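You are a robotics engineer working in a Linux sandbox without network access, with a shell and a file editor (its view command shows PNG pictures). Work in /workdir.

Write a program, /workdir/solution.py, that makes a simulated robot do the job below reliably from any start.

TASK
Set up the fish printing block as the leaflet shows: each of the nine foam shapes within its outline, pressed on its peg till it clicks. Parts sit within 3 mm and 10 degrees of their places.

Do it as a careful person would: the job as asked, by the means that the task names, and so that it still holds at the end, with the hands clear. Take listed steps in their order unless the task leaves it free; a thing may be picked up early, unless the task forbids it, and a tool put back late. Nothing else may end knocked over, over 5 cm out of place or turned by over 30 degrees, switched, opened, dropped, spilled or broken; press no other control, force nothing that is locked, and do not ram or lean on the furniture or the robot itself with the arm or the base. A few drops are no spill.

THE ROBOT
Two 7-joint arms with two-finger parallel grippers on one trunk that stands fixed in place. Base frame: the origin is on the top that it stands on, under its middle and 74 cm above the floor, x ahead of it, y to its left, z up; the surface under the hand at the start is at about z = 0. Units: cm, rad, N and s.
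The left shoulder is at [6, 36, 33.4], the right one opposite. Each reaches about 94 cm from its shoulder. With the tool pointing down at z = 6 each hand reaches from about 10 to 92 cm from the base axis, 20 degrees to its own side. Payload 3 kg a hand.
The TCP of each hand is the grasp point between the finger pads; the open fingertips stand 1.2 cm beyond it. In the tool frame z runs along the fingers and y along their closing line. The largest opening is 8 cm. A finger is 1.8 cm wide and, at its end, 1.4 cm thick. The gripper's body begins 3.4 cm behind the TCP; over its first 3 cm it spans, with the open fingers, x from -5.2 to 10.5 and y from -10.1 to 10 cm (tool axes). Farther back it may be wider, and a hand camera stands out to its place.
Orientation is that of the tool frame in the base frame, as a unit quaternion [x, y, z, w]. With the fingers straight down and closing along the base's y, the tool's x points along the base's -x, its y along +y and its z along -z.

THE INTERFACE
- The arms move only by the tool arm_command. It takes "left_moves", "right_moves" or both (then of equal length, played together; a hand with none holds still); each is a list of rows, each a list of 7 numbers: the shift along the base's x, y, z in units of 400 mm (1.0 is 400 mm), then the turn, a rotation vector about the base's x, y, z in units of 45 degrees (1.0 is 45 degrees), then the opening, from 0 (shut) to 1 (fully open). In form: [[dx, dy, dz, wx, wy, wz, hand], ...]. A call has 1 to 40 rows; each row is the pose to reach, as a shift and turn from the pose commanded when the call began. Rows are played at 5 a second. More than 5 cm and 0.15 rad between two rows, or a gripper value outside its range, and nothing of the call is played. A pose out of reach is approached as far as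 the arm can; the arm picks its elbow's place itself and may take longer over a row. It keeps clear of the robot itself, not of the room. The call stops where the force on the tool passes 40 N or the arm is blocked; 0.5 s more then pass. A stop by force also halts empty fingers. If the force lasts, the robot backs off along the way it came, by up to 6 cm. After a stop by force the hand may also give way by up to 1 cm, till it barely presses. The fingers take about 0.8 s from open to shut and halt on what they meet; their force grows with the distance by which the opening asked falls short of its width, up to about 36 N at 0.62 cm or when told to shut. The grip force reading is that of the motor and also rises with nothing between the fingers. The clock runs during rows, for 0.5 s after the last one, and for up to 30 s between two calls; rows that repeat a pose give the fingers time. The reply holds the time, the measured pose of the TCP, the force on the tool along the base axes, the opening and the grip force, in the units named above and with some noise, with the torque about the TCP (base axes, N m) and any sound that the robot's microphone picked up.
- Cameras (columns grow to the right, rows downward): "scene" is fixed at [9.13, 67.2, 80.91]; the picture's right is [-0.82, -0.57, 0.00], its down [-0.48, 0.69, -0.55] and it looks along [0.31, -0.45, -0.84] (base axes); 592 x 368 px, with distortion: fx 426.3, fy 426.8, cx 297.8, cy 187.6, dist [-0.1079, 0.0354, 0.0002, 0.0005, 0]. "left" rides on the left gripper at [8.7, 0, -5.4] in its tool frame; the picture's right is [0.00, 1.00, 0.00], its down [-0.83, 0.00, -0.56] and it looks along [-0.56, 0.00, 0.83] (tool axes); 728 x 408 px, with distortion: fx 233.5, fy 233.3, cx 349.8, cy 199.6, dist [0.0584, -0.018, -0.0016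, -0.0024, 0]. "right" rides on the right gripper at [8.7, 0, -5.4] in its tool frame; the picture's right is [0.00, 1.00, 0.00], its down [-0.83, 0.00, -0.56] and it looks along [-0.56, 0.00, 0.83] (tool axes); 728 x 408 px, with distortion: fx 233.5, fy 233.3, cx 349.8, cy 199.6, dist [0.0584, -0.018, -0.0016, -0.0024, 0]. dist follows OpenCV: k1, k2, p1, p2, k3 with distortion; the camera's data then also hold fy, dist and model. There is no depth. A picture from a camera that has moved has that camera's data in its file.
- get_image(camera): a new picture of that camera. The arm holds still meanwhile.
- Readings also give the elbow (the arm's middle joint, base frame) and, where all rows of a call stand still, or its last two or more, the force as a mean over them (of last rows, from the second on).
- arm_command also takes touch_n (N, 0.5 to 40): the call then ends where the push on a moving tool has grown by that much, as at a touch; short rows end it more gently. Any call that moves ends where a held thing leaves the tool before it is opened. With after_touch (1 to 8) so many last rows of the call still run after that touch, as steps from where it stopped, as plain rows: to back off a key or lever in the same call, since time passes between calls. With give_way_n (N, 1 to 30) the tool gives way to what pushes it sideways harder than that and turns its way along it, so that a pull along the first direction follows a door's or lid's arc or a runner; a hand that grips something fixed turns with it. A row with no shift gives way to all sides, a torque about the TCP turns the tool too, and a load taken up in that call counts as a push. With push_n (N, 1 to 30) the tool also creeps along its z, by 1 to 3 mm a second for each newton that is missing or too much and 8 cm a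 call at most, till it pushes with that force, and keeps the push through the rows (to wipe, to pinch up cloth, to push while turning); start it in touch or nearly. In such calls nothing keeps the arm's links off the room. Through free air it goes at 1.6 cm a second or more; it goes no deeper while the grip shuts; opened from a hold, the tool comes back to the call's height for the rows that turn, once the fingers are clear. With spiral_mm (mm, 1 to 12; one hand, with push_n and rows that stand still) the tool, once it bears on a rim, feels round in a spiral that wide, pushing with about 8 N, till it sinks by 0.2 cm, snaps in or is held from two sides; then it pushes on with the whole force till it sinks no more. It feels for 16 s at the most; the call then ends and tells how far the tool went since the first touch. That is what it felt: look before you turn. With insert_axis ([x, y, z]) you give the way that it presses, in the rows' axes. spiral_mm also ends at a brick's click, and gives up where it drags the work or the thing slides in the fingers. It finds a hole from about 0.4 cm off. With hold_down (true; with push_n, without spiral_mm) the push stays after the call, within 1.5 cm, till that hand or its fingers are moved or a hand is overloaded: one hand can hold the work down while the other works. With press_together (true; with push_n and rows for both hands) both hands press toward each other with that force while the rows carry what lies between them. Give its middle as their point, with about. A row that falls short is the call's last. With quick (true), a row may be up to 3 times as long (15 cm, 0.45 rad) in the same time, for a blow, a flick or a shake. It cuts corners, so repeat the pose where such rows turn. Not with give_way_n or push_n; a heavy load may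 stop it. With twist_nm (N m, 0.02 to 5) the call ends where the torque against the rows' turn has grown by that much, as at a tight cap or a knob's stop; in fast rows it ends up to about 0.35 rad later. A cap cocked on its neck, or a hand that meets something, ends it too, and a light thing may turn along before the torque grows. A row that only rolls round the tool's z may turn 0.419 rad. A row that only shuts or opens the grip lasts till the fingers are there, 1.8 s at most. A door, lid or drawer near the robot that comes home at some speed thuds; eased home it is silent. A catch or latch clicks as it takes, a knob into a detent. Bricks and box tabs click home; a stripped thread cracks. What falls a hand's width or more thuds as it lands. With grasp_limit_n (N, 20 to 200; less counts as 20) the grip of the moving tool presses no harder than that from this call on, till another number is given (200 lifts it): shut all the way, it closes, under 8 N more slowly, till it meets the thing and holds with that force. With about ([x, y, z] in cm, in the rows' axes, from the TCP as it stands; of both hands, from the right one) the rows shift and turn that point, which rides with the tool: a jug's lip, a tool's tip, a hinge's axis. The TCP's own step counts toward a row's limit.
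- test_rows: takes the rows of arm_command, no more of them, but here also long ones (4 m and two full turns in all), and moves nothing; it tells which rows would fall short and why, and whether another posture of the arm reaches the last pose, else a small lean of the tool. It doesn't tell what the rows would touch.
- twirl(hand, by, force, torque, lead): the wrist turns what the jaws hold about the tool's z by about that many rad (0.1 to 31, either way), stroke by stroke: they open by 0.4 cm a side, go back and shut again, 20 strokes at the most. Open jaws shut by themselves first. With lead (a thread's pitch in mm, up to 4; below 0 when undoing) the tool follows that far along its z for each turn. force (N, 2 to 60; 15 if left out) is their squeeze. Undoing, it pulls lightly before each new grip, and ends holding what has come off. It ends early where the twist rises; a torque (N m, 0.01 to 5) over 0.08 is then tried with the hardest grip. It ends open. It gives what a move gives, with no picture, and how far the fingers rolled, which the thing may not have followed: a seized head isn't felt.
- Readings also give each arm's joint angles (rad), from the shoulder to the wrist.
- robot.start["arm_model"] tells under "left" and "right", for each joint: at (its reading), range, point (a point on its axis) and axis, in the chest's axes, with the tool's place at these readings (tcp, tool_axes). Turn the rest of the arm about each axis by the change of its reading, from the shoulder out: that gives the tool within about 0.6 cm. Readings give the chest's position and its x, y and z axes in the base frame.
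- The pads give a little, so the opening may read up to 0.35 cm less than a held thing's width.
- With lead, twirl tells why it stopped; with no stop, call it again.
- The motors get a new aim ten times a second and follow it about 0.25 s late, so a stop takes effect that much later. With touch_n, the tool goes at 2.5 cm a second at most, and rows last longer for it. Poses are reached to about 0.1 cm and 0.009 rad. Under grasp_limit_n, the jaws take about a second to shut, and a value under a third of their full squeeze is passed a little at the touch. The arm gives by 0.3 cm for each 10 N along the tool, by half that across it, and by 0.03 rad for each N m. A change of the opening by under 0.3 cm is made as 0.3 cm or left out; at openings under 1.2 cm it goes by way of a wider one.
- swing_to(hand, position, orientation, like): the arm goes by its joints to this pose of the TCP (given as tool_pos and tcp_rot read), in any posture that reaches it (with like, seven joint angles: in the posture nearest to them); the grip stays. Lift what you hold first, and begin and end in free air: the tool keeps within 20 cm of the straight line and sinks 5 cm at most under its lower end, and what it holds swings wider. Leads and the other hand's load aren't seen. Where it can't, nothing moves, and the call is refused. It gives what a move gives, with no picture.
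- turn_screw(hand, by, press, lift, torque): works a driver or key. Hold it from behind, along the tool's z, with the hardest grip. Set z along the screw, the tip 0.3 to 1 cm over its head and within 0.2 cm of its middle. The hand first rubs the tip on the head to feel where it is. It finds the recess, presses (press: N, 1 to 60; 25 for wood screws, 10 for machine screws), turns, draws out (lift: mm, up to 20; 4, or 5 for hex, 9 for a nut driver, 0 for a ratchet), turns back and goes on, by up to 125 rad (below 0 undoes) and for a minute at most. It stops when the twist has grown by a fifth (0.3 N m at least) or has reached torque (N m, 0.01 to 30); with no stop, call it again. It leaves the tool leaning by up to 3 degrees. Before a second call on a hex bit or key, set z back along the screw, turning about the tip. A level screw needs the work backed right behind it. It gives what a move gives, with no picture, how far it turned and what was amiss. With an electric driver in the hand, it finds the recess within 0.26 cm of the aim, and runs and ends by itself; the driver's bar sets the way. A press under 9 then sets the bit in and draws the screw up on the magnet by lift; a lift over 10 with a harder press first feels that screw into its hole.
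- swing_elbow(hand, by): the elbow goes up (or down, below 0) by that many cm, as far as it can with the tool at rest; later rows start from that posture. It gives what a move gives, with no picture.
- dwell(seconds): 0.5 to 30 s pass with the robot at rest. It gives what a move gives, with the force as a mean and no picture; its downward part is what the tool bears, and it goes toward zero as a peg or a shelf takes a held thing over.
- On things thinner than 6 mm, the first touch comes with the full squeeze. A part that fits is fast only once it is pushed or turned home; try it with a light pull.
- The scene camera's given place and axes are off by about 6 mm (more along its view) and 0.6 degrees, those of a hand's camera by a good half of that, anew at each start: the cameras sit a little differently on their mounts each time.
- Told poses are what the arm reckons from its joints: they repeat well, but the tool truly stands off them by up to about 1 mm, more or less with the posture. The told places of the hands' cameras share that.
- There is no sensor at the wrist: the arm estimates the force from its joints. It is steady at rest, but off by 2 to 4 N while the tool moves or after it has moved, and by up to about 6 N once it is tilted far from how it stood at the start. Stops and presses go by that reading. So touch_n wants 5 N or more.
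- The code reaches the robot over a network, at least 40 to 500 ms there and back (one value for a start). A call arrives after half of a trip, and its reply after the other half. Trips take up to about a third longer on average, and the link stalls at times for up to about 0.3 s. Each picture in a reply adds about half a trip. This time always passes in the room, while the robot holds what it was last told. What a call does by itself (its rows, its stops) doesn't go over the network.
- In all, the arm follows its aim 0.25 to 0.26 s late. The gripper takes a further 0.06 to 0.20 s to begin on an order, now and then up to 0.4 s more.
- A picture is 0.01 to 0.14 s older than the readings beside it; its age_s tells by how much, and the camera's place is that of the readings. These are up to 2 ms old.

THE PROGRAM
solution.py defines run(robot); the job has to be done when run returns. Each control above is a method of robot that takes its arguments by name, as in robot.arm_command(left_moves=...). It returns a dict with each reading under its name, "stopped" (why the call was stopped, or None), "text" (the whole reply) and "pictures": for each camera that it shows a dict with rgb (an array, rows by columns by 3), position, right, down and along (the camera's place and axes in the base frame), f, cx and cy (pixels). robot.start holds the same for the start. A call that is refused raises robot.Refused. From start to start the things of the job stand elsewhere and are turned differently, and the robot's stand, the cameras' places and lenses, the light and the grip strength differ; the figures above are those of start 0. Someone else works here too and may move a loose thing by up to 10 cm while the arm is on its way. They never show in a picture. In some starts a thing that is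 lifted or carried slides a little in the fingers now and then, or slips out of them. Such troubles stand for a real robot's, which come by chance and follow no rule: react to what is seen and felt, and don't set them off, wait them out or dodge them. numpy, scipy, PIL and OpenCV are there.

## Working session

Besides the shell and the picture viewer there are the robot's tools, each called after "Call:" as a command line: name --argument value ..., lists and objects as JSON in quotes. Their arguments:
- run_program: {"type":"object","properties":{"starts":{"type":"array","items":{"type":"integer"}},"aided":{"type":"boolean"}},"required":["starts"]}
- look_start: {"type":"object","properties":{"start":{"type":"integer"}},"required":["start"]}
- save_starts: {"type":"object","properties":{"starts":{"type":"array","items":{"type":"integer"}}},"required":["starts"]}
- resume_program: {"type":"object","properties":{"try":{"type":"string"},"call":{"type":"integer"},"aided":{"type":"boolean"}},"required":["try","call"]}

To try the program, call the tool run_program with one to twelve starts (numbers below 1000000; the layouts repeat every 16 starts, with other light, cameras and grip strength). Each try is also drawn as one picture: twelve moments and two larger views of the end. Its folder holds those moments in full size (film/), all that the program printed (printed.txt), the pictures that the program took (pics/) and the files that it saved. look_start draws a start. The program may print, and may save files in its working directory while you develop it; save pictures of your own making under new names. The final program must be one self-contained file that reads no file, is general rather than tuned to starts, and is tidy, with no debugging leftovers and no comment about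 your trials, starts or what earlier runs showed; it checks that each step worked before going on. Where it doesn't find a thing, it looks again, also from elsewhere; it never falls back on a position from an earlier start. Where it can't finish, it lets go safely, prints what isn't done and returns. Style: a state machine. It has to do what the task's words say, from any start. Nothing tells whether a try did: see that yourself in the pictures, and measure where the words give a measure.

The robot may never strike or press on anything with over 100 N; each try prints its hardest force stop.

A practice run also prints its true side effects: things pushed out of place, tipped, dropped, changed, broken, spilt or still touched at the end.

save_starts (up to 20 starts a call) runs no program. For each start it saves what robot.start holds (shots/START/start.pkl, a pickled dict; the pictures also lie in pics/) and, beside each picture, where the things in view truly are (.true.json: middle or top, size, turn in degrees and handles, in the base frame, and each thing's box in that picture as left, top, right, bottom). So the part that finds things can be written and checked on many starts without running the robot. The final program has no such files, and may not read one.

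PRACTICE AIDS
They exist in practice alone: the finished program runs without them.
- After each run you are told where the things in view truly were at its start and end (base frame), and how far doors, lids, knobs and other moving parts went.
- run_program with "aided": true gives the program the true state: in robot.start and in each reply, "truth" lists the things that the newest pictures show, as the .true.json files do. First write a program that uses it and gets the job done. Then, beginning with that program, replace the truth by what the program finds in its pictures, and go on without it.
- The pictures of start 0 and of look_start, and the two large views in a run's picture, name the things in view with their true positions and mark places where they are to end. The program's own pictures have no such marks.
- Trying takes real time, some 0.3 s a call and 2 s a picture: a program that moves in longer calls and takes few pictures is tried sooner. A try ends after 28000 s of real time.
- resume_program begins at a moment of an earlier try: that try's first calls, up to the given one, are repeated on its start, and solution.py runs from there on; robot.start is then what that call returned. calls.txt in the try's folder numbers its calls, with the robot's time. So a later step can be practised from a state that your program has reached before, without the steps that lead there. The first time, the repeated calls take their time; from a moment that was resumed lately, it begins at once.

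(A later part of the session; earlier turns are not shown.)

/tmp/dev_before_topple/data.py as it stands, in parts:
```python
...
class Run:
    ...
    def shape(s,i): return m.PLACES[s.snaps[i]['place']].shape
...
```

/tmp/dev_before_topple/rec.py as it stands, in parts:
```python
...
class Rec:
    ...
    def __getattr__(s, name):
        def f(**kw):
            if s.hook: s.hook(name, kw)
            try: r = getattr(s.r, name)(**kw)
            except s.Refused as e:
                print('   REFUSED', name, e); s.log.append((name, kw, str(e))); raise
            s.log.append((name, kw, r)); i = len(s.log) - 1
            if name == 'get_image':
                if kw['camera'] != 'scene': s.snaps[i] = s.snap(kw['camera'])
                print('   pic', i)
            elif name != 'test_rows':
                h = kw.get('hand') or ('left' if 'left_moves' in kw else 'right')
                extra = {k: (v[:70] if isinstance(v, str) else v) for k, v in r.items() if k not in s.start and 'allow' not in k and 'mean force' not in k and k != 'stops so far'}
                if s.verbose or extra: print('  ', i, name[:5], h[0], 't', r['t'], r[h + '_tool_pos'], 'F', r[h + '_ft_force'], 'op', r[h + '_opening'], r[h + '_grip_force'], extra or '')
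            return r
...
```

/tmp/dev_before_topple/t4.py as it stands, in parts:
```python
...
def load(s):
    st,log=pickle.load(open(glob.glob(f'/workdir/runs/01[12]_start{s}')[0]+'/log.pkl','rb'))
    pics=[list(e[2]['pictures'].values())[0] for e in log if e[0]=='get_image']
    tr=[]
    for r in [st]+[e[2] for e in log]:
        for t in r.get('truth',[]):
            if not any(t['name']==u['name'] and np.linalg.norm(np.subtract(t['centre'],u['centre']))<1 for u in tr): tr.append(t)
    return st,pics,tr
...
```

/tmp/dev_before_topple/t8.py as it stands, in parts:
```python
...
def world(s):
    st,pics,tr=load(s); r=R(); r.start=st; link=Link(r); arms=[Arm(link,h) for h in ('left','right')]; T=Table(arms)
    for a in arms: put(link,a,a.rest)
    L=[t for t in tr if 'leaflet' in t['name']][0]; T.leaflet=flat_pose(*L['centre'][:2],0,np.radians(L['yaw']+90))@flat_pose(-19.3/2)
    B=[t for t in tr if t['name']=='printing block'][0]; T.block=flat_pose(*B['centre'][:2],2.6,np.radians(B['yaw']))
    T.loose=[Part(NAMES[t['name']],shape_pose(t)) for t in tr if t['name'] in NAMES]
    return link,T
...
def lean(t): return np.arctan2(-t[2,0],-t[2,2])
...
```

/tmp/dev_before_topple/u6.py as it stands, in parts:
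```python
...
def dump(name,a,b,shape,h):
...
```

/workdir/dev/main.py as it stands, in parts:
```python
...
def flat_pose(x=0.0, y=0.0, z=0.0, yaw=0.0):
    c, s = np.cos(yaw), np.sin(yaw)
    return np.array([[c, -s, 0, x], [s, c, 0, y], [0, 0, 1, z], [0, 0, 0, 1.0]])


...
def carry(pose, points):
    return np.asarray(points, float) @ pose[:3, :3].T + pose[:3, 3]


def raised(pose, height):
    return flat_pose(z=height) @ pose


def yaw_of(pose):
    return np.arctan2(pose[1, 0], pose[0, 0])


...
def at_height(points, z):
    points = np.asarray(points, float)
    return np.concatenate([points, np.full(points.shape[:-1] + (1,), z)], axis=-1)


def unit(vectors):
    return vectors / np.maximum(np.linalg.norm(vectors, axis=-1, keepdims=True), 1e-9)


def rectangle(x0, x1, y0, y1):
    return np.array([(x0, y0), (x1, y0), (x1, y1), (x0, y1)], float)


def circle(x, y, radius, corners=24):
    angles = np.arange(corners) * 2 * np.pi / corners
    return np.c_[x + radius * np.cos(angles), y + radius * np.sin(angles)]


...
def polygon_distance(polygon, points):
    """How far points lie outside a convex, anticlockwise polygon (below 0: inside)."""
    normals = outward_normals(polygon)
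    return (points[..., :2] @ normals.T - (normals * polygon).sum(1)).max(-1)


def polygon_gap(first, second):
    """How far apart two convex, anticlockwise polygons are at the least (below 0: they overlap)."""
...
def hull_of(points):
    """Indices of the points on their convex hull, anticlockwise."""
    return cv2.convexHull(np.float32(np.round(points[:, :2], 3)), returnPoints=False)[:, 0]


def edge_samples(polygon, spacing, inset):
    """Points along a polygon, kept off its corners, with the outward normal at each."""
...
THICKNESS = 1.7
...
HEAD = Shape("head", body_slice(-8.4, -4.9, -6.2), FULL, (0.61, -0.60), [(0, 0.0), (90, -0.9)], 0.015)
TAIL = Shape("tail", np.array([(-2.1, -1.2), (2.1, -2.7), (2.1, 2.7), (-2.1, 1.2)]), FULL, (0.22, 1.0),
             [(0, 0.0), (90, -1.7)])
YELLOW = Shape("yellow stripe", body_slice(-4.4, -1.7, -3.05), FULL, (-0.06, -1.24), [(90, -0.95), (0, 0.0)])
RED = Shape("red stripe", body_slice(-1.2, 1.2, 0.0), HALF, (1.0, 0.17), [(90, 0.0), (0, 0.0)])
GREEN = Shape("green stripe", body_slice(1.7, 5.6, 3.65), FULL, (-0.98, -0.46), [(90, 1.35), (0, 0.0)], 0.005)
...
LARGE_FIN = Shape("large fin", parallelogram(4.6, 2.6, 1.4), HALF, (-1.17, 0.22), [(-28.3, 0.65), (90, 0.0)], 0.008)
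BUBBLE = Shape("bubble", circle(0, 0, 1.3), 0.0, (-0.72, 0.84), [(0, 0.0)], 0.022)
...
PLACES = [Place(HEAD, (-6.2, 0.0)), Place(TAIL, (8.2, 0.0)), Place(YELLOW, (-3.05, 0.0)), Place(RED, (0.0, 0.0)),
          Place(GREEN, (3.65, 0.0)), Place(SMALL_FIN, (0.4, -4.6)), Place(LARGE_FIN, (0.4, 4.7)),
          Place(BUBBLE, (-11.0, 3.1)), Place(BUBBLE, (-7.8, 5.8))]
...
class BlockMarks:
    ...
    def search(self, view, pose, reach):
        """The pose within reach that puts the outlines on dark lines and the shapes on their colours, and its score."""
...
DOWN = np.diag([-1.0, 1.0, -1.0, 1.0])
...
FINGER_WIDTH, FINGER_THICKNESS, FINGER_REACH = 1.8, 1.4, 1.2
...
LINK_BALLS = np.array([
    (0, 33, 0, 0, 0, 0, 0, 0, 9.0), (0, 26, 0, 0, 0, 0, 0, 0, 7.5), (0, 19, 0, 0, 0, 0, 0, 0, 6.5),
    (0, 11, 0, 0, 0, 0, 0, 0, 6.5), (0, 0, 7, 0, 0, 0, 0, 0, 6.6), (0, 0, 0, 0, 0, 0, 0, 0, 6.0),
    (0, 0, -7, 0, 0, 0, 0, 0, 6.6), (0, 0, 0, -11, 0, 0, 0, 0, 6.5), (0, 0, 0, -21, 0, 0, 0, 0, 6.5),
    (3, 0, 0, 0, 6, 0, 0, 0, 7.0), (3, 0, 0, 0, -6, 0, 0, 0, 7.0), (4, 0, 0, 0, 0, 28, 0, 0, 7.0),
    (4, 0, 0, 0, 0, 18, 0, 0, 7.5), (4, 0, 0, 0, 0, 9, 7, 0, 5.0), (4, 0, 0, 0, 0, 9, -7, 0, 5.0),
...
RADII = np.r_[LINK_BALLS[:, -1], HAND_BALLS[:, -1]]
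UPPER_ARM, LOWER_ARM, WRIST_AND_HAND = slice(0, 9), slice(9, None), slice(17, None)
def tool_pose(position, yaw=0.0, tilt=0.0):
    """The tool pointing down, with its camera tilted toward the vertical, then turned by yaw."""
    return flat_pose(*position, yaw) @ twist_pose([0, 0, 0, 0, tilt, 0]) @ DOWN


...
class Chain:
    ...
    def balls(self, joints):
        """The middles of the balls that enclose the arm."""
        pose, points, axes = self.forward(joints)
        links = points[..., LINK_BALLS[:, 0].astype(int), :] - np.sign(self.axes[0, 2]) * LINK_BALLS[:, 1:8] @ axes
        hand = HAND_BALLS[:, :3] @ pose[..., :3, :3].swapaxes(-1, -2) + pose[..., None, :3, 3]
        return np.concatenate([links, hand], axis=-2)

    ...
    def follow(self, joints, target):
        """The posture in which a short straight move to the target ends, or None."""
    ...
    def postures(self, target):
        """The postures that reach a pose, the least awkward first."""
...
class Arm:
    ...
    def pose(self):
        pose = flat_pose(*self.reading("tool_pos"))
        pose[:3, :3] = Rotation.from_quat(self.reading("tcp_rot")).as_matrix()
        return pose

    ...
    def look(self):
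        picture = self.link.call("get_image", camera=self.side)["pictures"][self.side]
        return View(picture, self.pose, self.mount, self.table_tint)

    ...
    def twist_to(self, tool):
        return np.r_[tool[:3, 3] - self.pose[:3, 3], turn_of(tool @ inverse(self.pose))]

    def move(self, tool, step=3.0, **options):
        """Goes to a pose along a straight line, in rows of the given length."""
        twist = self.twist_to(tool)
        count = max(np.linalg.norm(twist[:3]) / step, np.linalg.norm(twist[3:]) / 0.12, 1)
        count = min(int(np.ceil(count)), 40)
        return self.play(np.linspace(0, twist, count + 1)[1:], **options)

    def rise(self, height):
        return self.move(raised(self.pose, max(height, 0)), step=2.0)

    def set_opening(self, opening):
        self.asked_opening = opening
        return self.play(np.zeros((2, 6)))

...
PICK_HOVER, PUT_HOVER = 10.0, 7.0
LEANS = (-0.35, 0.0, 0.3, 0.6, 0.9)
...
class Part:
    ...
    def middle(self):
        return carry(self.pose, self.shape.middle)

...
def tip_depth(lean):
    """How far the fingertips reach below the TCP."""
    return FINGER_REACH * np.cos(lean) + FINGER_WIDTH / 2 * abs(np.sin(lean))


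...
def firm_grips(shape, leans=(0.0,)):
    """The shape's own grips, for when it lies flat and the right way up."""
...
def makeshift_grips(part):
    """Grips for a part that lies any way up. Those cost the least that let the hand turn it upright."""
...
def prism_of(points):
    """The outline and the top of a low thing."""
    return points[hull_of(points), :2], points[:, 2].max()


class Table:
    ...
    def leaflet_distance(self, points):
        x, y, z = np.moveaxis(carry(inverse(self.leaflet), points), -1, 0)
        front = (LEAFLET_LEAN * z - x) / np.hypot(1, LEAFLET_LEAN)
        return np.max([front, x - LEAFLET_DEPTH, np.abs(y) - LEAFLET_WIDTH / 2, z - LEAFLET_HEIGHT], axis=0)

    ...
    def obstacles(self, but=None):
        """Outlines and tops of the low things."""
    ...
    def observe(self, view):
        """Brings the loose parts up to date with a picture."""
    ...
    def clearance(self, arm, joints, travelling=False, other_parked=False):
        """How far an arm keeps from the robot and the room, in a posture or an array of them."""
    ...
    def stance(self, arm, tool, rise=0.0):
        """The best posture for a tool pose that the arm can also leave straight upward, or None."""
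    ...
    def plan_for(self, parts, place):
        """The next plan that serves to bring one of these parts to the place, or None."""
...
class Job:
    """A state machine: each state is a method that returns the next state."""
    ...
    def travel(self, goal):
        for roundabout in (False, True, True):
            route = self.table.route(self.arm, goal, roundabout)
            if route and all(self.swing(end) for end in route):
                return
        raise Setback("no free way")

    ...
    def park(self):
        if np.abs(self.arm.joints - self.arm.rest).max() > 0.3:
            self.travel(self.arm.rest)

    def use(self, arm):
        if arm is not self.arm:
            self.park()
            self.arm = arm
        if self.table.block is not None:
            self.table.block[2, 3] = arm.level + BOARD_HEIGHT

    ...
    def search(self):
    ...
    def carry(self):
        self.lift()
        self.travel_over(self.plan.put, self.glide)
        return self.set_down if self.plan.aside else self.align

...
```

View /workdir/pics/a.png

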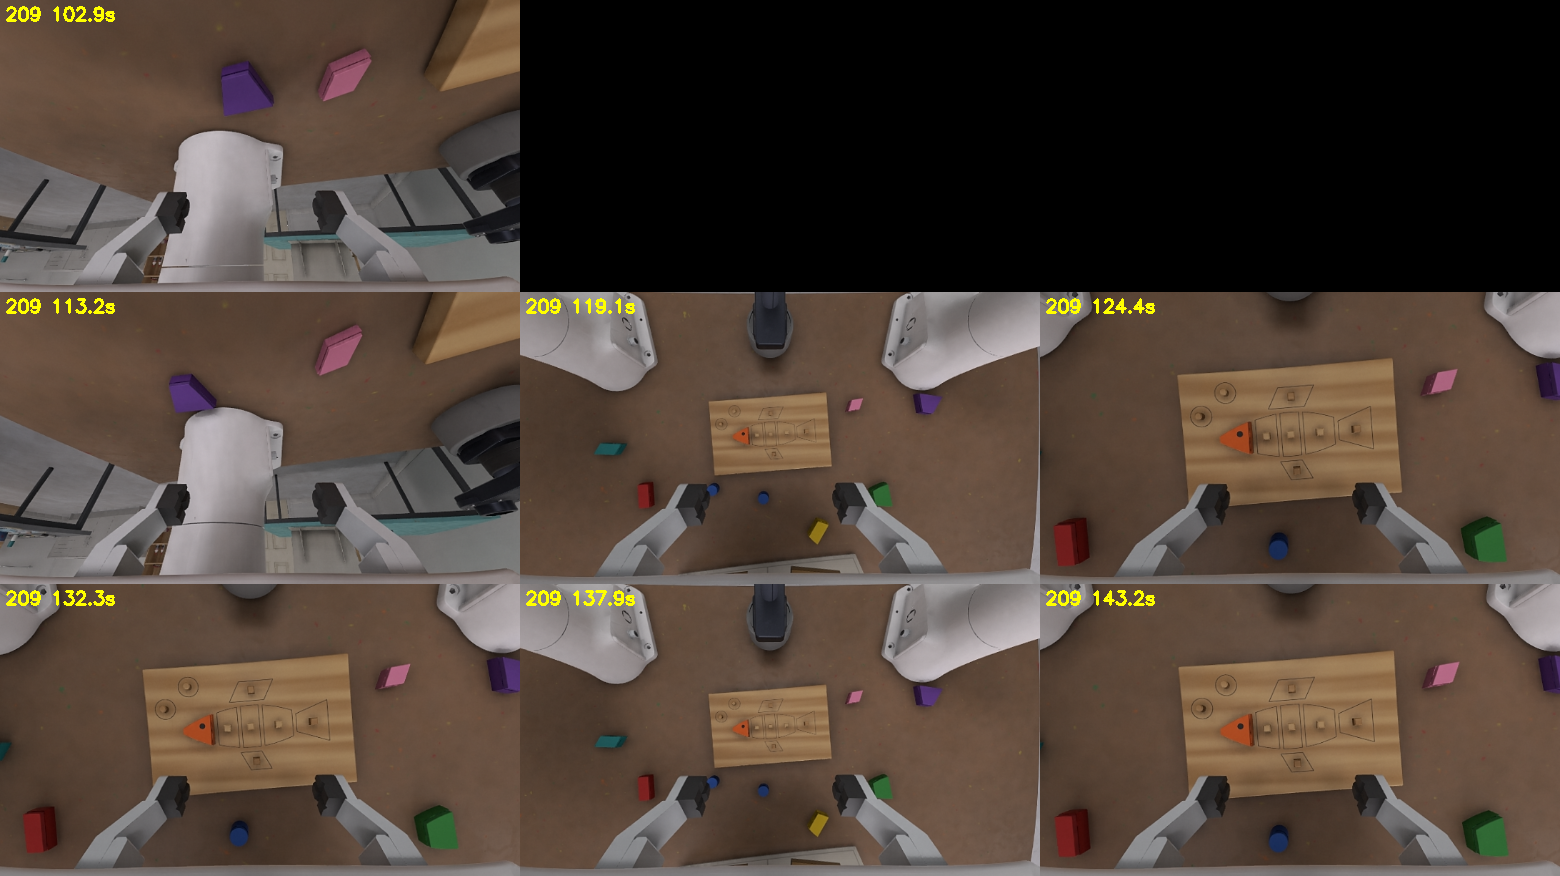

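```bash
cd /workdir/dev && cat x6.py; cat t4.py | head -30; nproc; cat > z3.py <<'E'
from t8 import *
link,T=world(17)
T.loose.remove(next(p for p in T.loose if p.shape is HEAD)); T.covered.append(PLACES[0])
part=next(p for p in T.loose if p.shape is TAIL); part.pose=flat_pose(16.6,36.4,0,np.radians(171))
t0=time.time(); print(T.plan_for([part],PLACES[1]),time.time()-t0)
grips=makeshift_grips(part)+firm_grips(TAIL,LEANS)
print(len(grips))
res=[]
for g in grips:
  for a in T.arms:
    tool=part.pose@g.tool
    q=a.chain.postures(tool)
    if len(q):
        c=T.clearance(a,q,other_parked=True)
        res.append((c.max(),a.side,g.firm,round(lean(tool),2),round(np.degrees(yaw_of(tool@DOWN))),tool[:3,3].round(1),round(g.cost,1),q[c.argmax()].round(2)))
res.sort(key=lambda r:-r[0])
for r in res[:25]: print(r)
E
python z3.py
```

```text
from t8 import *
rng=np.random.default_rng(int(sys.argv[1])); bad=0; N=int(sys.argv[2])
for trial in range(N):
    s=16+trial%16; link,T=world(s); k=rng.integers(9); pl=PLACES[k]
    for q in PLACES[:k]:
        T.loose.remove(next(p for p in T.loose if p.shape is q.shape)); T.covered.append(q)
    part=next(p for p in T.loose if p.shape is pl.shape); P=part.pose
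    for _ in range(1000):
        d=rng.uniform(5,10); t=rng.uniform(0,6.283); pose=flat_pose(d*np.cos(t),d*np.sin(t))@P
        poly=prism_of(carry(pose,pl.shape.corners))[0]
        if min(polygon_gap(poly,o) for o,_ in T.obstacles(but=part))>0.1 and T.leaflet_distance(at_height(poly,0)).min()>0.1 and T.robot_distance(poly).min()>0: break
    part.pose=pose; seq=[]; t0=time.time(); start=(pl.shape.name,pose[:2,3].round(),'leaf %.1f robot %.1f'%(T.leaflet_distance(at_height(poly,0)).min(),T.robot_distance(poly).min()))
    for step in range(5):
        p=T.plan_for([part],pl)
        if p is None: seq.append('NONE'); break
        if p.put is None: p.part.pose=tipping(p.part)[1]; seq.append('topple')
        elif p.aside:
            p.part.pose=p.part.shape.settled(p.put.tool@inverse(p.grip.tool),0)
            seq.append(('aside' if p.part is part else 'neighbour')+'(%.1f,%.1f,%.1f->%d)'%(p.grip.cost,lean(p.pick.tool),lean(p.put.tool),round(np.degrees(tilt_of(p.part.pose)))))
        else: seq.append('direct'); break
    bad+=seq[-1]!='direct'
    if seq[-1]!='direct' or len(seq)>2: print(s,start,' '.join(seq),'%.0fs'%(time.time()-t0),flush=True)
print('bad',bad,'of',N)
import pickle,glob,sys,time
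sys.path.insert(0,'/workdir/dev')
from exlib import *
NAMES={'fish head':HEAD,'fish tail':TAIL,'yellow stripe':YELLOW,'red stripe':RED,'green stripe':GREEN,'small fin':SMALL_FIN,'large fin':LARGE_FIN,'bubble':BUBBLE}
def load(s):
    st,log=pickle.load(open(glob.glob(f'/workdir/runs/01[12]_start{s}')[0]+'/log.pkl','rb'))
    pics=[list(e[2]['pictures'].values())[0] for e in log if e[0]=='get_image']
    tr=[]
    for r in [st]+[e[2] for e in log]:
        for t in r.get('truth',[]):
            if not any(t['name']==u['name'] and np.linalg.norm(np.subtract(t['centre'],u['centre']))<1 for u in tr): tr.append(t)
    return st,pics,tr
def shape_pose(t):
    sh=NAMES[t['name']]; mid=(sh.outline.max(0)+sh.outline.min(0))/2
    return flat_pose(*t['centre'][:2],0,np.radians(t['yaw']))@flat_pose(*-mid)
if __name__=='__main__':
  for s in range(16,32):
    st,pics,tr=load(s)
    vs=[View(p) for p in pics]
    L=[t for t in tr if 'leaflet' in t['name']][0]; LT=flat_pose(*L['centre'][:2],0,np.radians(L['yaw']+90))@flat_pose(-19.3/2)
    t0=time.time(); sc,p=find_leaflet([vs[0],vs[2]]); dt=time.time()-t0
    B=[t for t in tr if t['name']=='printing block'][0]; BT=flat_pose(*B['centre'][:2],2.6,np.radians(B['yaw']))
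    bs=[find_block(v) for v in vs]
    print(s,'leaf %.2f'%sc,tw(inverse(LT)@p)[[0,1,5]],'%.1fs'%dt,'block',[None if b is None else (round(np.linalg.norm((b-BT)[:2,3]),1),round(np.degrees(wrap(yaw_of(b)-yaw_of(BT),np.pi)))) for b in bs],'tint',[v.table_tint.round(2).tolist() for v in vs[::2]])
2
None 4.424620628356934
635
(np.float64(0.24336851640381063), 'left', False, np.float64(-0.9), 36, array([17.5, 37.6,  1.8]), np.float64(5.6), array([ 1.31,  1.24, -1.06,  2.8 ,  1.29,  1.73, -0.76]))
(np.float64(-0.08833609348126181), 'left', False, np.float64(0.35), -144, array([17.4, 37.7,  2.5]), np.float64(4.5), array([ 0.19,  0.55, -0.79,  2.95, -1.94, -0.42, -1.21]))
(np.float64(-0.11314758634778244), 'left', False, np.float64(-0.9), 51, array([17.2, 37.8,  1.8]), np.float64(5.7), array([ 1.24,  1.35, -1.07,  2.83,  1.41,  1.91, -0.72]))
(np.float64(-0.2525400624991452), 'left', False, np.float64(-0.9), 21, array([16.9, 37.2,  1.8]), np.float64(4.6), array([ 1.4 ,  1.11, -1.03,  2.82,  1.19,  1.55, -0.79]))
(np.float64(-0.26050537213399316), 'left', False, np.float64(0.35), -144, array([17.4, 37.7,  1.7]), np.float64(3.1), array([ 0.06,  0.54, -0.68,  2.94, -1.95, -0.36, -1.21]))
(np.float64(-0.2878797928483031), 'right', False, np.float64(-0.9), -54, array([17. , 35. ,  1.8]), np.float64(5.6), array([0.8 , 1.07, 0.69, 1.65, 1.13, 0.23, 0.91]))
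(np.float64(-0.32646930799826457), 'left', False, np.float64(0.35), -129, array([17.2, 37.8,  2.5]), np.float64(5.7), array([-1.23,  0.6 ,  1.02,  2.97,  2.01, -0.32,  1.82]))
(np.float64(-0.3952479945221711), 'right', False, np.float64(-0.6), -54, array([17. , 34.9,  1.8]), np.float64(3.7), array([1.08, 0.94, 0.38, 1.67, 0.74, 0.26, 1.51]))
(np.float64(-0.4411346048868438), 'right', False, np.float64(-0.9), -39, array([16.7, 35.6,  1.8]), np.float64(4.6), array([0.84, 1.08, 0.59, 1.57, 0.82, 0.5 , 1.05]))
(np.float64(-0.4746956398266651), 'left', False, np.float64(-0.9), -54, array([17. , 35. ,  1.8]), np.float64(5.6), array([ 1.94,  0.73, -0.84,  2.94,  0.74,  0.86, -0.8 ]))
(np.float64(-0.47532602547061664), 'left', False, np.float64(-0.9), 36, array([16.8, 37.2,  1.8]), np.float64(4.4), array([ 1.26,  1.12, -1.04,  2.83,  1.26,  1.62, -0.73]))
(np.float64(-0.5361683415762322), 'left', False, np.float64(-0.9), 66, array([17. , 37.9,  1.8]), np.float64(7.4), array([ 0.55,  0.62, -0.87,  2.91,  1.13,  1.2 , -0.47]))
(np.float64(-0.5376119347456658), 'left', False, np.float64(0.35), -129, array([17.2, 37.8,  1.7]), np.float64(6.0), array([-1.13,  0.57,  0.93,  2.95,  2.01, -0.26,  1.82]))
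(np.float64(-0.5662280277800363), 'right', False, np.float64(0.35), 126, array([17. , 35. ,  1.7]), np.float64(3.1), array([ 1.15,  0.93,  0.28,  1.64,  0.14,  0.38, -1.03]))
(np.float64(-0.5778004196203849), 'right', False, np.float64(-0.9), -69, array([16.8, 34.9,  1.8]), np.float64(5.7), array([ 1.56,  0.9 , -0.19,  1.66,  2.09,  0.56,  0.77]))
(np.float64(-0.5780117724086189), 'right', False, np.float64(0.35), 126, array([17. , 34.9,  2.5]), np.float64(4.5), array([ 1.15,  0.91,  0.27,  1.65,  0.15,  0.39, -1.03]))
(np.float64(-0.5790744044224908), 'right', False, np.float64(0.35), 141, array([16.7, 35.6,  2.5]), np.float64(4.0), array([ 1.  ,  0.99,  0.45,  1.56, -0.08,  0.52, -1.16]))
(np.float64(-0.5891311162203685), 'left', False, np.float64(0.35), -159, array([16.9, 37.2,  2.5]), np.float64(4.0), array([ 0.31,  0.54, -0.78,  2.93, -2.04, -0.38, -1.23]))
(np.float64(-0.6287819021308639), 'right', False, np.float64(-0.9), -54, array([16.5, 35.6,  1.8]), np.float64(4.4), array([0.83, 1.07, 0.67, 1.63, 1.14, 0.24, 0.92]))
(np.float64(-0.6575382717678764), 'left', False, np.float64(-0.6), -54, array([17. , 34.9,  1.8]), np.float64(3.7), array([ 0.6 ,  0.66,  0.09,  2.67,  2.66, -0.44, -2.9 ]))
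(np.float64(-0.6662516777563577), 'right', False, np.float64(-0.6), -39, array([16.6, 35.5,  1.8]), np.float64(3.9), array([1.28, 0.94, 0.11, 1.54, 0.91, 0.59, 1.25]))
(np.float64(-0.6830077719858849), 'right', False, np.float64(-0.9), -24, array([16.1, 36. ,  1.8]), np.float64(3.9), array([1.01, 1.09, 0.36, 1.38, 0.81, 0.86, 1.  ]))
(np.float64(-0.7021220791290919), 'left', False, np.float64(-0.9), 51, array([16.7, 37.2,  1.8]), np.float64(5.4), array([ 1.13,  1.11, -1.05,  2.86,  1.33,  1.67, -0.67]))
(np.float64(-0.7078222124726011), 'right', False, np.float64(0.35), 141, array([16.6, 35.5,  1.7]), np.float64(3.3), array([ 1.12,  0.96,  0.31,  1.55,  0.14,  0.52, -1.29]))
(np.float64(-0.7169849705930236), 'right', False, np.float64(0.35), -174, array([16.3, 36.9,  2.5]), np.float64(3.6), array([ 0.85,  1.32,  0.86,  1.13, -0.58,  1.1 , -1.7 ]))
```

```bash
cd /workdir/dev && cat > z4.py <<'E'
from t8 import *
# parts moved by 4-10 cm; only those that end near the robot or the leaflet are planned
def true_robot_gap(poly):
    pts=edge_samples(poly,0.2,0)[0]
    g=[np.linalg.norm(pts,axis=1).min()-5.0]
    for y in (36,-36):
        foot=np.vstack([circle(6,y,7.2),rectangle(-9.4,1,y-9.4,y+9.4)]); foot=foot[hull_of(foot)]
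        g.append(polygon_distance(foot,pts).min())
    return min(g)
def cases(seed,N):
    rng=np.random.default_rng(seed); out=[]; W={}
    for trial in range(N):
        s=16+trial%16; k=int(rng.integers(9)); pl=PLACES[k]
        if s not in W: W[s]=world(s)[1]
        T=copy(W[s]); T.loose=list(T.loose); T.covered=[]
        for q in PLACES[:k]:
            T.loose.remove(next(p for p in T.loose if p.shape is q.shape)); T.covered.append(q)
        part=next(p for p in T.loose if p.shape is pl.shape); P=part.pose; obs=T.obstacles(but=part)
        for _ in range(1000):
            d=rng.uniform(4,10); t=rng.uniform(0,6.283); pose=flat_pose(d*np.cos(t),d*np.sin(t))@P@flat_pose(yaw=rng.normal(0,.15))
            poly=prism_of(carry(pose,pl.shape.corners))[0]
            lg,rg=T.leaflet_distance(at_height(poly,0)).min(),true_robot_gap(poly)
            if min(polygon_gap(poly,o) for o,_ in obs)>0.3 and lg>0.3 and rg>0.3: break
        if lg<4 or rg<7: out.append((s,k,pose,lg,rg))
    return out
def setup(s,k,pose):
    link,T=world(s); pl=PLACES[k]
    for q in PLACES[:k]:
        T.loose.remove(next(p for p in T.loose if p.shape is q.shape)); T.covered.append(q)
    part=next(p for p in T.loose if p.shape is pl.shape); part.pose=pose
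    return link,T,part,pl
if __name__=='__main__':
    N=int(sys.argv[2]); C=cases(int(sys.argv[1]),N); print(len(C),'near of',N,flush=True); bad=[]
    for s,k,pose,lg,rg in C:
        link,T,part,pl=setup(s,k,pose); t0=time.time(); p=T.plan_for([part],pl)
        if p is None or p.part is not part:
            bad.append((s,k,pose,lg,rg)); print(s,pl.shape.name,pose[:2,3].round(1),'leaf %.1f robot %.1f'%(lg,rg),'NONE' if p is None else 'neighbour','%.0fs'%(time.time()-t0),flush=True)
    print('bad',len(bad),'of',N); pickle.dump(bad,open(f'bad{sys.argv[1]}.pkl','wb'))
E
export OMP_NUM_THREADS=1 OPENBLAS_NUM_THREADS=1; (timeout 550 python z4.py 1 1200 > z4_1.txt &  timeout 550 python z4.py 2 1200 > z4_2.txt; wait); cat z4_1.txt z4_2.txt
```

```text
170 near of 1200
17 tail [15.1 31.8] leaf 29.4 robot 0.7 NONE 6s
26 small fin [ 6.1 -4.8] leaf 40.4 robot 1.3 NONE 5s
26 small fin [ 6.5 -2.8] leaf 40.0 robot 0.8 NONE 5s
22 red stripe [50.  -1.1] leaf 0.6 robot 42.2 neighbour 6s
24 head [ 55.3 -22.2] leaf 0.6 robot 41.5 NONE 5s
23 red stripe [ 9.4 -4.9] leaf 38.8 robot 2.6 NONE 4s
26 small fin [ 6.2 -4.1] leaf 40.3 robot 1.0 NONE 5s
20 bubble [ 15.6 -34.4] leaf 35.2 robot 1.3 NONE 5s
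23 bubble [ 66.9 -15.6] leaf 1.8 robot 55.6 NONE 5s
26 large fin [ 13.4 -29.4] leaf 33.6 robot 1.0 NONE 4s
bad 10 of 1200
144 near of 1200
26 small fin [8.  0.2] leaf 38.7 robot 1.7 NONE 6s
26 small fin [8.5 0.2] leaf 38.1 robot 2.1 NONE 6s
17 tail [15.9 32.7] leaf 28.6 robot 1.2 NONE 6s
20 bubble [ 14.8 -41. ] leaf 35.9 robot 1.6 NONE 6s
20 bubble [ 15.2 -32. ] leaf 35.7 robot 1.5 NONE 6s
17 tail [16.1 33.5] leaf 28.5 robot 0.8 NONE 6s
29 head [ 51.8 -21.3] leaf 1.0 robot 39.4 NONE 6s
bad 7 of 1200
```

```bash
cd /workdir/dev && cat > z5.py <<'E'
import glob,pickle,re,collections,numpy as np
c=collections.Counter(); ex={}
for d in sorted(glob.glob('/workdir/runs/02[5-9]_start*')):
    try: st,log=pickle.load(open(d+'/log.pkl','rb'))[:2]
    except Exception as e: continue
    for n,k,r in log:
        txt=r if isinstance(r,str) else r.get('text','')
        for l in txt.split('\n'):
            if 'short' in l or 'reach' in l or isinstance(r,str):
                key=re.sub(r'[-\d.]+','#',l)[:230]; c[key]+=1; ex[key]=(d[-11:],l[:330])
for k,v in c.most_common(12): print(v,ex[k])
E
python z5.py; cat wrapper.py | head -70
```

```text
50 ('027_start53', 'it found no way there; nothing moved')
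7 ('026_start53', "left hand out of reach, approached as far as the arm can: row 2 (row 2: the arm would meet the robot's body; short by 0.6 cm and 0.0 rad)")
6 ('029_start74', "right hand out of reach, approached as far as the arm can: row 1 (row 1: the arm would meet the robot's body; short by 1.3 cm and 0.0 rad)")
2 ('026_start49', 'right hand out of reach, approached as far as the arm can: row 7 (row 7: the arm is stretched; short by 0.4 cm and 0.0 rad)')
1 ('026_start53', 'right hand out of reach, approached as far as the arm can: row 4 (row 4: joint 3, 7 at its end (1 is at the shoulder); short by 0.5 cm and 0.0 rad)')
1 ('027_start47', 'left hand out of reach, approached as far as the arm can: row 5 (row 5: the arm is stretched; short by 0.4 cm and 0.0 rad)')
import sys, io, contextlib, re; sys.path.insert(0, '/workdir/dev')
import main
from rec import Rec
import inject
def run(robot):
    robot=Rec(robot,False); out=io.StringIO()
    try:
        with contextlib.redirect_stdout(out):
            robot.job=main.Job(robot); inject.install(robot); robot.job.run()
    finally:
        robot.save(); open('notes.txt','w').write(out.getvalue())
        L=[re.sub(r'\s+',' ',l).replace('Setback in ','')[:85] for l in out.getvalue().split('\n') if re.search('Setback|REFUSED|The |All nine|Not done|INJECT',l) and 'injected' not in l]
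        print('\n'.join(L if len(L)<11 else L[:6]+[f'.. {len(L)} lines']+L[-3:]))
```

```bash
cd /workdir && cat dev/devsol.sh dev/build.sh dev/final.sh; cat dev/rec.py; cat > dev/exp1.py <<'E'
import sys; sys.path.insert(0,'/workdir/dev')
from main import *
import re
def run(robot):
    J=Job(robot); st=J.clear_hands
    while st.__name__!='choose': st=st()
    T=J.table; out=open('out.txt','w')
    def P(*a): print(*a,file=out,flush=True)
    # dragging by the top
    for shape,ln,pre in ((YELLOW,0.9,0.2),(GREEN,0.9,0.3),(RED,0.6,0.2),(BUBBLE,0.9,0.2),(HEAD,-0.35,0.2),(LARGE_FIN,0.0,0.2)):
        part=min((p for p in T.loose if p.shape is shape),key=lambda p:p.middle[1]); best=None
        for arm in J.arms:
            for yaw in np.arange(12)*np.pi/6:
                tool=tool_pose(part.middle*(1,1,0)+(0,0,THICKNESS+tip_depth(ln)),yaw,ln)
                low=carry(tool,[(x,0,FINGER_REACH) for x in (-.9,.9)]); low=low[low[:,2].argmin()] if ln else low.mean(0)
                tool=flat_pose(*(part.middle-low)[:2])@tool
                back=-unit(tool[:3,2]*(1,1,0)) if ln else np.array([np.cos(yaw),np.sin(yaw),0])
                end=prism_of(carry(flat_pose(*back*4)@part.pose,shape.corners))[0]
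                if min(polygon_gap(end,o) for o,_ in T.obstacles(but=part))<1.5: continue
                s=T.stance(arm,tool,PICK_HOVER)
                if s and (best is None or s.cost<best[0].cost): best=(s,arm,back)
        if not best: P('no stance',shape.name); continue
        s,arm,back=best; J.use(arm); J.travel(s.above); arm.set_opening(8); v=arm.look(); T.observe(v)
        before=min((p for p in T.loose if p.shape is shape),key=part.distance)
        tool=flat_pose(*(before.middle-part.middle)[:2],arm.level)@s.tool
        arm.asked_opening=0; arm.move(raised(tool,1.5),step=1.5)
        r=arm.move(raised(tool,-pre),step=0.3); P(shape.name,ln,'down',r[arm.side+'_ft_force'],(arm.pose-tool)[:3,3].round(2),r['stopped'])
        for k in (2,4):
            r=arm.move(flat_pose(*back*k)@raised(tool,-pre),step=0.4); P('   drag',r[arm.side+'_ft_force'],r['stopped'])
        arm.rise(PICK_HOVER); arm.set_opening(8); T.observe(arm.look())
        after=min((p for p in T.loose if p.shape is shape),key=part.distance)
        P('   moved',(after.middle-before.middle).round(2),'asked',(back*4).round(2),after.sure)
    # how near the robot lets the fingers come
    for name,centre,angles in (('foot',np.array([6,36.,0]),(0,-45,45)),('stand',np.zeros(3),(0,-40))):
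      for arm in J.arms:
        for ang in angles:
          for ln in (0.9,0.6,-0.35):
            out_dir=np.array([np.cos(np.radians(ang)),np.sin(np.radians(ang)),0])
            cands=[tool_pose(centre+17*out_dir+(0,0,3.1),np.radians(ang)+f,ln) for f in (0,np.pi)]
            tool=min(cands,key=lambda t:t[:3,2]@out_dir)
            sv=T.loose,T.block; T.loose=[]; T.block=flat_pose(200,0,2.6); s=T.stance(arm,tool,PICK_HOVER); T.loose,T.block=sv
            if not s: P(name,arm.side,ang,ln,'no stance'); continue
            try: J.use(arm); J.travel(s.above)
            except Setback as e: P(name,arm.side,ang,ln,e); continue
            ds=[17,15,14,13,12.5,12,11.5,11,10.5,10,9.5,9,8.5,8,7.5,7,6.5,6]
            tw=[arm.twist_to(flat_pose(*out_dir*(d-17))@tool) for d in ds]
            r=robot.test_rows(**{arm.side+'_moves':[(t[:3]/40).tolist()+(t[3:]/(np.pi/4)).tolist()+[0] for t in tw]})
            q=s.joints; mine=[]
            T.loose=[]; T.block=flat_pose(200,0,2.6)
            for d in ds:
                q=arm.chain.follow(q,flat_pose(*out_dir*(d-17))@tool) if q is not None else None
                if q is not None and T.clearance(arm,q)>0.3: mine.append(d)
            T.loose,T.block=sv
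            m=re.findall(r'row (\d+)',r['text'])
            P(name,arm.side,ang,ln,'mine',min(mine,default=None),'robot first short',ds[int(m[0])-1] if m else None,r['text'].replace('\n',' ')[:170])
    J.park()
E
cp dev/exp1.py solution.py
```

```text
cd /workdir/dev; sh build.sh; cp wrapper.py /workdir/solution.py
cd /workdir/dev; cat p[0-9]_*.py > main.py
cd /workdir/dev; sh build.sh; grep -v '# DEV$' main.py > /workdir/solution.py; python -c "import ast;ast.parse(open('/workdir/solution.py').read())"; wc -l /workdir/solution.py
import pickle, copy, numpy as np
class Rec:
    """Wraps the robot, records everything."""
    def __init__(s, robot, verbose=False):
        s.r = robot; s.start = robot.start; s.Refused = robot.Refused; s.log = []; s.verbose = verbose; s.job = None; s.snaps = {}; s.hook = None
    def snap(s, side):
        J = s.job
        if J is None: return None
        import main as m
        a = next(a for a in J.arms if a.side == side); T = J.table
        return copy.deepcopy(dict(state=getattr(J, 'state_name', ''), side=side, tool=a.pose, joints=a.joints, opening=a.opening, mount=a.mount, tint=a.table_tint, level=a.level, held=J.held, goal=J.goal,
            block=T.block, leaflet=T.leaflet, covered=[m.PLACES.index(p) for p in T.covered], place=m.PLACES.index(J.to_do[0]) if J.to_do else None,
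            loose=[(m.SHAPES.index(p.shape), p.pose, p.sure) for p in T.loose], t=J.link.readings['t']))
    def __getattr__(s, name):
        def f(**kw):
            if s.hook: s.hook(name, kw)
            try: r = getattr(s.r, name)(**kw)
            except s.Refused as e:
                print('   REFUSED', name, e); s.log.append((name, kw, str(e))); raise
            s.log.append((name, kw, r)); i = len(s.log) - 1
            if name == 'get_image':
                if kw['camera'] != 'scene': s.snaps[i] = s.snap(kw['camera'])
                print('   pic', i)
            elif name != 'test_rows':
                h = kw.get('hand') or ('left' if 'left_moves' in kw else 'right')
                extra = {k: (v[:70] if isinstance(v, str) else v) for k, v in r.items() if k not in s.start and 'allow' not in k and 'mean force' not in k and k != 'stops so far'}
                if s.verbose or extra: print('  ', i, name[:5], h[0], 't', r['t'], r[h + '_tool_pos'], 'F', r[h + '_ft_force'], 'op', r[h + '_opening'], r[h + '_grip_force'], extra or '')
            return r
        return f
    def save(s):
        pickle.dump((s.start, s.log), open('log.pkl', 'wb')); pickle.dump(s.snaps, open('snaps.pkl', 'wb'))
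```

Call:
run_program --starts '[17]' --aided true

```text
start 17: the program ran to its end; ended at 288 s after 153 calls; force stops 0; side effects: none; picture: runs/032_start17/film.png
truly, at the start (base frame, cm): printing block middle [23.3, 0.0, 1.7], turned 94.0 degrees; fish head middle [40.9, -19.7, 0.9], turned 115.0 degrees; yellow stripe middle [46.1, 11.0, 0.9], turned 59.0 degrees; red stripe middle [37.4, -29.1, 0.9], turned -86.0 degrees; fish tail middle [18.1, 28.6, 0.9], turned 177.0 degrees; large fin middle [26.6, -36.9, 0.9], turned -93.0 degrees; small fin middle [16.5, 19.9, 0.9], turned -18.0 degrees; bubble middle [38.5, -1.8, 0.9], turned -135.0 degrees; bubble middle [36.4, -13.7, 0.9], turned -11.0 degrees; printing block leaflet middle [63.6, 0.1, 13.3], turned -84.0 degrees
truly, at the end (base frame, cm): printing block middle [23.3, 0.0, 1.7], turned 94.0 degrees; fish head middle [44.1, -17.9, 0.9], turned 115.0 degrees; yellow stripe middle [45.6, 11.2, 0.9], turned 57.0 degrees; red stripe middle [41.4, -29.1, 0.9], turned -86.0 degrees; green stripe middle [37.0, 24.5, 0.9], turned -86.0 degrees; fish tail middle [18.1, 28.6, 0.9], turned 177.0 degrees; large fin middle [25.3, -34.8, 0.9], turned -93.0 degrees; small fin middle [16.5, 19.9, 0.9], turned -18.0 degrees; bubble middle [38.5, -1.8, 0.9], turned -135.0 degrees; bubble middle [36.3, -13.8, 0.9], turned -11.0 degrees
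  32.6 s  mount [0.1  0.14 0.37] level 0.05 misfit 0.32 views 4
  52.6 s  mount [-0.17 -0.04  0.2 ] level 0.01 misfit 0.28 views 4
```

```bash
cd /workdir && cat runs/032_start17/out.txt
```

```text
yellow stripe 0.9 down [-2.2, 0.7, 4.2] [-0.02  0.09 -0.02] None
   drag [0.3, 1.0, 6.5] None
   drag [-1.5, -0.4, -1.5] None
   moved [-0.42  0.23  0.  ] asked [-3.46  2.    0.  ] True
green stripe 0.9 down [-2.0, 1.3, 6.3] [ 0.09 -0.03 -0.06] None
   drag [-0.8, 1.7, 14.1] None
   drag [1.1, 1.5, 9.6] None
   moved [-0.93 -1.33  0.  ] asked [3.46 2.   0.  ] True
red stripe 0.6 down [-3.9, 0.6, 4.7] [-0.04  0.03 -0.04] None
   drag [-4.3, -0.8, 12.4] None
   drag [-7.1, -1.8, 17.2] None
   moved [ 4.01 -0.04  0.  ] asked [ 4. -0.  0.] True
bubble 0.9 down [0.6, -0.6, 4.0] [ 0.06  0.03 -0.01] None
   drag [0.2, 0.0, -2.7] None
   drag [0.9, -1.4, -1.4] None
   moved [-0.15 -0.13  0.  ] asked [3.46 2.   0.  ] True
head -0.35 down [-1.5, -0.3, 3.9] [ 0.06 -0.01 -0.01] None
   drag [-2.8, -2.2, 9.8] None
   drag [-7.4, -2.2, 14.9] None
   moved [3.14 1.78 0.  ] asked [3.46 2.   0.  ] True
large fin 0.0 down [-1.9, 1.6, 3.5] [ 0.06  0.01 -0.05] None
   drag [-1.2, -0.9, 5.7] None
   drag [-0.3, -2.9, 4.8] None
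   moved [-1.3   2.07  0.  ] asked [-2.    3.46  0.  ] True
foot left 0 0.9 mine 11.5 robot first short 11.5 left hand would fall short: row 7, 8, 9, 10, 11, 12, 13, 14, 15, 16, 17, 18 (row 7: the arm would meet the robot's body; short by 0.7 cm and 0.0 rad; no clear posture rea
foot left 0 0.6 no stance
foot left 0 -0.35 no stance
foot left -45 0.9 mine 11.5 robot first short 12 left hand would fall short: row 6, 7, 8, 9, 10, 11, 12, 13, 14, 15, 16, 17, 18 (row 6: the arm would meet the robot's body; short by 0.6 cm and 0.0 rad; no clear posture 
foot left -45 0.6 no stance
foot left -45 -0.35 no stance
foot left 45 0.9 mine 11.5 robot first short 11 left hand would fall short: row 8, 9, 10, 11, 12, 13, 14, 15, 16, 17, 18 (row 8: the arm would meet the robot's body; short by 0.7 cm and 0.0 rad; no clear posture reache
foot left 45 0.6 no stance
foot left 45 -0.35 no stance
foot right 0 0.9 no stance
foot right 0 0.6 mine 14 robot first short 14 right hand would fall short: row 3, 4, 5, 6, 7, 8, 9, 10, 11, 12, 13, 14, 15, 16, 17, 18 (row 3: the arm would meet the robot's body; short by 1.2 cm and 0.0 rad; no clea
foot right 0 -0.35 mine 13 robot first short 13 right hand would fall short: row 4, 5, 6, 7, 8, 9, 10, 11, 12, 13, 14, 15, 16, 17, 18 (row 4: the arm would meet the robot's body; short by 0.6 cm and 0.0 rad; no clear p
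foot right -45 0.9 mine 11.5 robot first short 12 right hand would fall short: row 6, 7, 8, 9, 10, 11, 12, 13, 14, 15, 16, 17, 18 (row 6: the arm would meet the robot's body; short by 0.6 cm and 0.0 rad; no clear posture
foot right -45 0.6 mine 14 robot first short 15 right hand would fall short: row 2, 3, 4, 5, 6, 7, 8, 9, 10, 11, 12, 13, 14, 15, 16, 17, 18 (row 2: the arm would meet the robot's body; short by 0.7 cm and 0.0 rad; no c
foot right -45 -0.35 mine 12 robot first short 13 right hand would fall short: row 4, 5, 6, 7, 8, 9, 10, 11, 12, 13, 14, 15, 16, 17, 18 (row 4: the arm would meet the robot's body; short by 0.9 cm and 0.0 rad; no clear p
foot right 45 0.9 no stance
foot right 45 0.6 no stance
foot right 45 -0.35 no stance
stand left 0 0.9 mine 9 robot first short None every row is in reach
stand left 0 0.6 mine 13 robot first short 6 left hand would fall short: row 18 (row 18: the arm would meet the robot's body; short by 0.6 cm and 0.0 rad; no clear posture reaches the last pose from here; it does wi
stand left 0 -0.35 mine 10.5 robot first short 6 left hand would fall short: row 18 (row 18: the arm would meet the robot's body; short by 0.7 cm and 0.0 rad; no clear posture reaches the last pose from here; it does wi
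stand left -40 0.9 mine 9 robot first short None every row is in reach
stand left -40 0.6 mine 12.5 robot first short 6 left hand would fall short: row 18 (row 18: the arm would meet the robot's body; short by 0.7 cm and 0.0 rad; no clear posture reaches the last pose from here; it does wi
stand left -40 -0.35 mine 11.5 robot first short 6.5 left hand would fall short: row 17, 18 (row 17: the arm would meet the robot's body; short by 0.4 cm and 0.0 rad; no clear posture reaches the last pose from here; it doe
stand right 0 0.9 mine 9 robot first short None every row is in reach
stand right 0 0.6 mine 13 robot first short 6 right hand would fall short: row 18 (row 18: the arm would meet the robot's body; short by 0.5 cm and 0.0 rad; no clear posture reaches the last pose from here; it does w
stand right 0 -0.35 mine 10.5 robot first short 6 right hand would fall short: row 18 (row 18: the arm would meet the robot's body; short by 0.6 cm and 0.0 rad; no clear posture reaches the last pose from here; it does w
stand right -40 0.9 no stance
stand right -40 0.6 no stance
stand right -40 -0.35 no stance
```

```bash
cd /workdir && cat > dev/exp2.py <<'E'
import sys; sys.path.insert(0,'/workdir/dev')
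from main import *
import re, pickle
def run(robot):
    J=Job(robot); st=J.clear_hands
    while st.__name__!='calibrate': st=st()
    T=J.table; out=open('out.txt','w'); data=[]
    def P(*a): print(*a,file=out,flush=True)
    T.loose=[]; T.block=flat_pose(200,0,2.6)
    centre=np.array([6,36.,0])
    for arm,angles in zip(J.arms,((-75,-45,-20,0,30,60),(-100,-75,-45,-20,0))):
        for ang in angles:
          d=np.array([np.cos(np.radians(ang)),np.sin(np.radians(ang)),0])
          def pose(r,ln,z=1.9): return min([tool_pose(centre+r*d+(0,0,z),np.radians(ang)+f,ln) for f in (0,np.pi)],key=lambda t:t[:3,2]@d)
          for base,leans in ((0.9,(0.75,0.9,1.05,1.2)),(-0.35,(-0.35,-0.5))):
            s=T.stance(arm,pose(16,base,3),PICK_HOVER)
            if not s: continue
            try: J.use(arm); J.travel(s.above)
            except Setback as e: P(arm.side,ang,e); continue
            for ln in leans:
              line=[]
              for z,op in ((1.9,0),(1.9,1),(11.9,1)):
                ds=np.r_[17,16,np.arange(15,6.9,-0.25)]
                tw=[arm.twist_to(pose(r,ln,z)) for r in ds]
                r=robot.test_rows(**{arm.side+'_moves':[(t[:3]/40).tolist()+(t[3:]/(np.pi/4)).tolist()+[op] for t in tw]})
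                m=re.search(r'\(row (\d+): (.*?); short by ([\d.]+)',r['text'])
                lim=ds[int(m[1])-1]+float(m[3]) if m else 6.9
                q=s.above
                for rr in (16,14,lim): q=arm.chain.follow(q,pose(rr,ln,z)) if q is not None else None
                g=''
                if q is not None:
                    b=arm.chain.balls(q)[LOWER_ARM]; L=J.arms[0]; f=L.chain.balls(q if arm is L else L.joints)[UPPER_ARM]
                    G=np.linalg.norm(b[:,None]-f,axis=2)-RADII[LOWER_ARM][:,None]-RADII[UPPER_ARM]; G[:8]=99; tip=G[-1].min(); G=G[:-1]
                    i,j=np.unravel_index(G.argmin(),G.shape); g='gap %.1f h%d-%d tip %.1f'%(G.min(),i+9-len(LINK_BALLS),j,tip)
                line.append('%.1f %s %s'%(lim,'' if not m or 'body' in m[2] else m[2][:14],g)); data.append((arm.side,ang,ln,z,op,lim,m and m[2],q))
              P(arm.side[0],ang,ln,line[0],'| open',line[1].split()[0],'| high',line[2])
    pickle.dump(data,open('lim.pkl','wb'))
    J.park()
E
cp dev/exp2.py solution.py
```

```text
(no output)
```

Call:
run_program --starts '[19]' --aided true

```text
start 19: the program ran to its end; ended at 87 s after 147 calls; force stops 0; side effects: none; picture: runs/033_start19/film.png
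truly, at the start (base frame, cm): printing block middle [36.9, 0.6, 1.7], turned -97.0 degrees; fish head middle [39.4, -20.8, 0.9], turned -73.0 degrees; yellow stripe middle [39.2, 24.8, 0.9], turned 22.0 degrees; red stripe middle [20.9, -21.1, 0.9], turned -84.0 degrees; green stripe middle [20.2, -9.8, 0.9], turned -121.0 degrees; fish tail middle [20.8, 10.8, 0.9], turned 5.0 degrees; large fin middle [19.9, -0.8, 0.9], turned 22.0 degrees; small fin middle [47.7, 37.2, 0.9], turned -118.0 degrees; bubble middle [50.0, -18.9, 0.9], turned -151.0 degrees; bubble middle [30.1, -39.2, 0.9], turned 13.0 degrees; printing block leaflet middle [65.9, -10.2, 13.3], turned -92.0 degrees
truly, at the end (base frame, cm): printing block middle [36.9, 0.6, 1.7], turned -97.0 degrees; fish head middle [39.4, -20.8, 0.9], turned -73.0 degrees; yellow stripe middle [39.2, 24.8, 0.9], turned 22.0 degrees; red stripe middle [20.9, -21.1, 0.9], turned -84.0 degrees; green stripe middle [20.2, -9.8, 0.9], turned -121.0 degrees; fish tail middle [20.8, 10.8, 0.9], turned 5.0 degrees; large fin middle [19.9, -0.8, 0.9], turned 22.0 degrees; small fin middle [47.7, 37.2, 0.9], turned -118.0 degrees; bubble middle [50.0, -18.9, 0.9], turned -151.0 degrees; bubble middle [30.1, -39.2, 0.9], turned 13.0 degrees
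```

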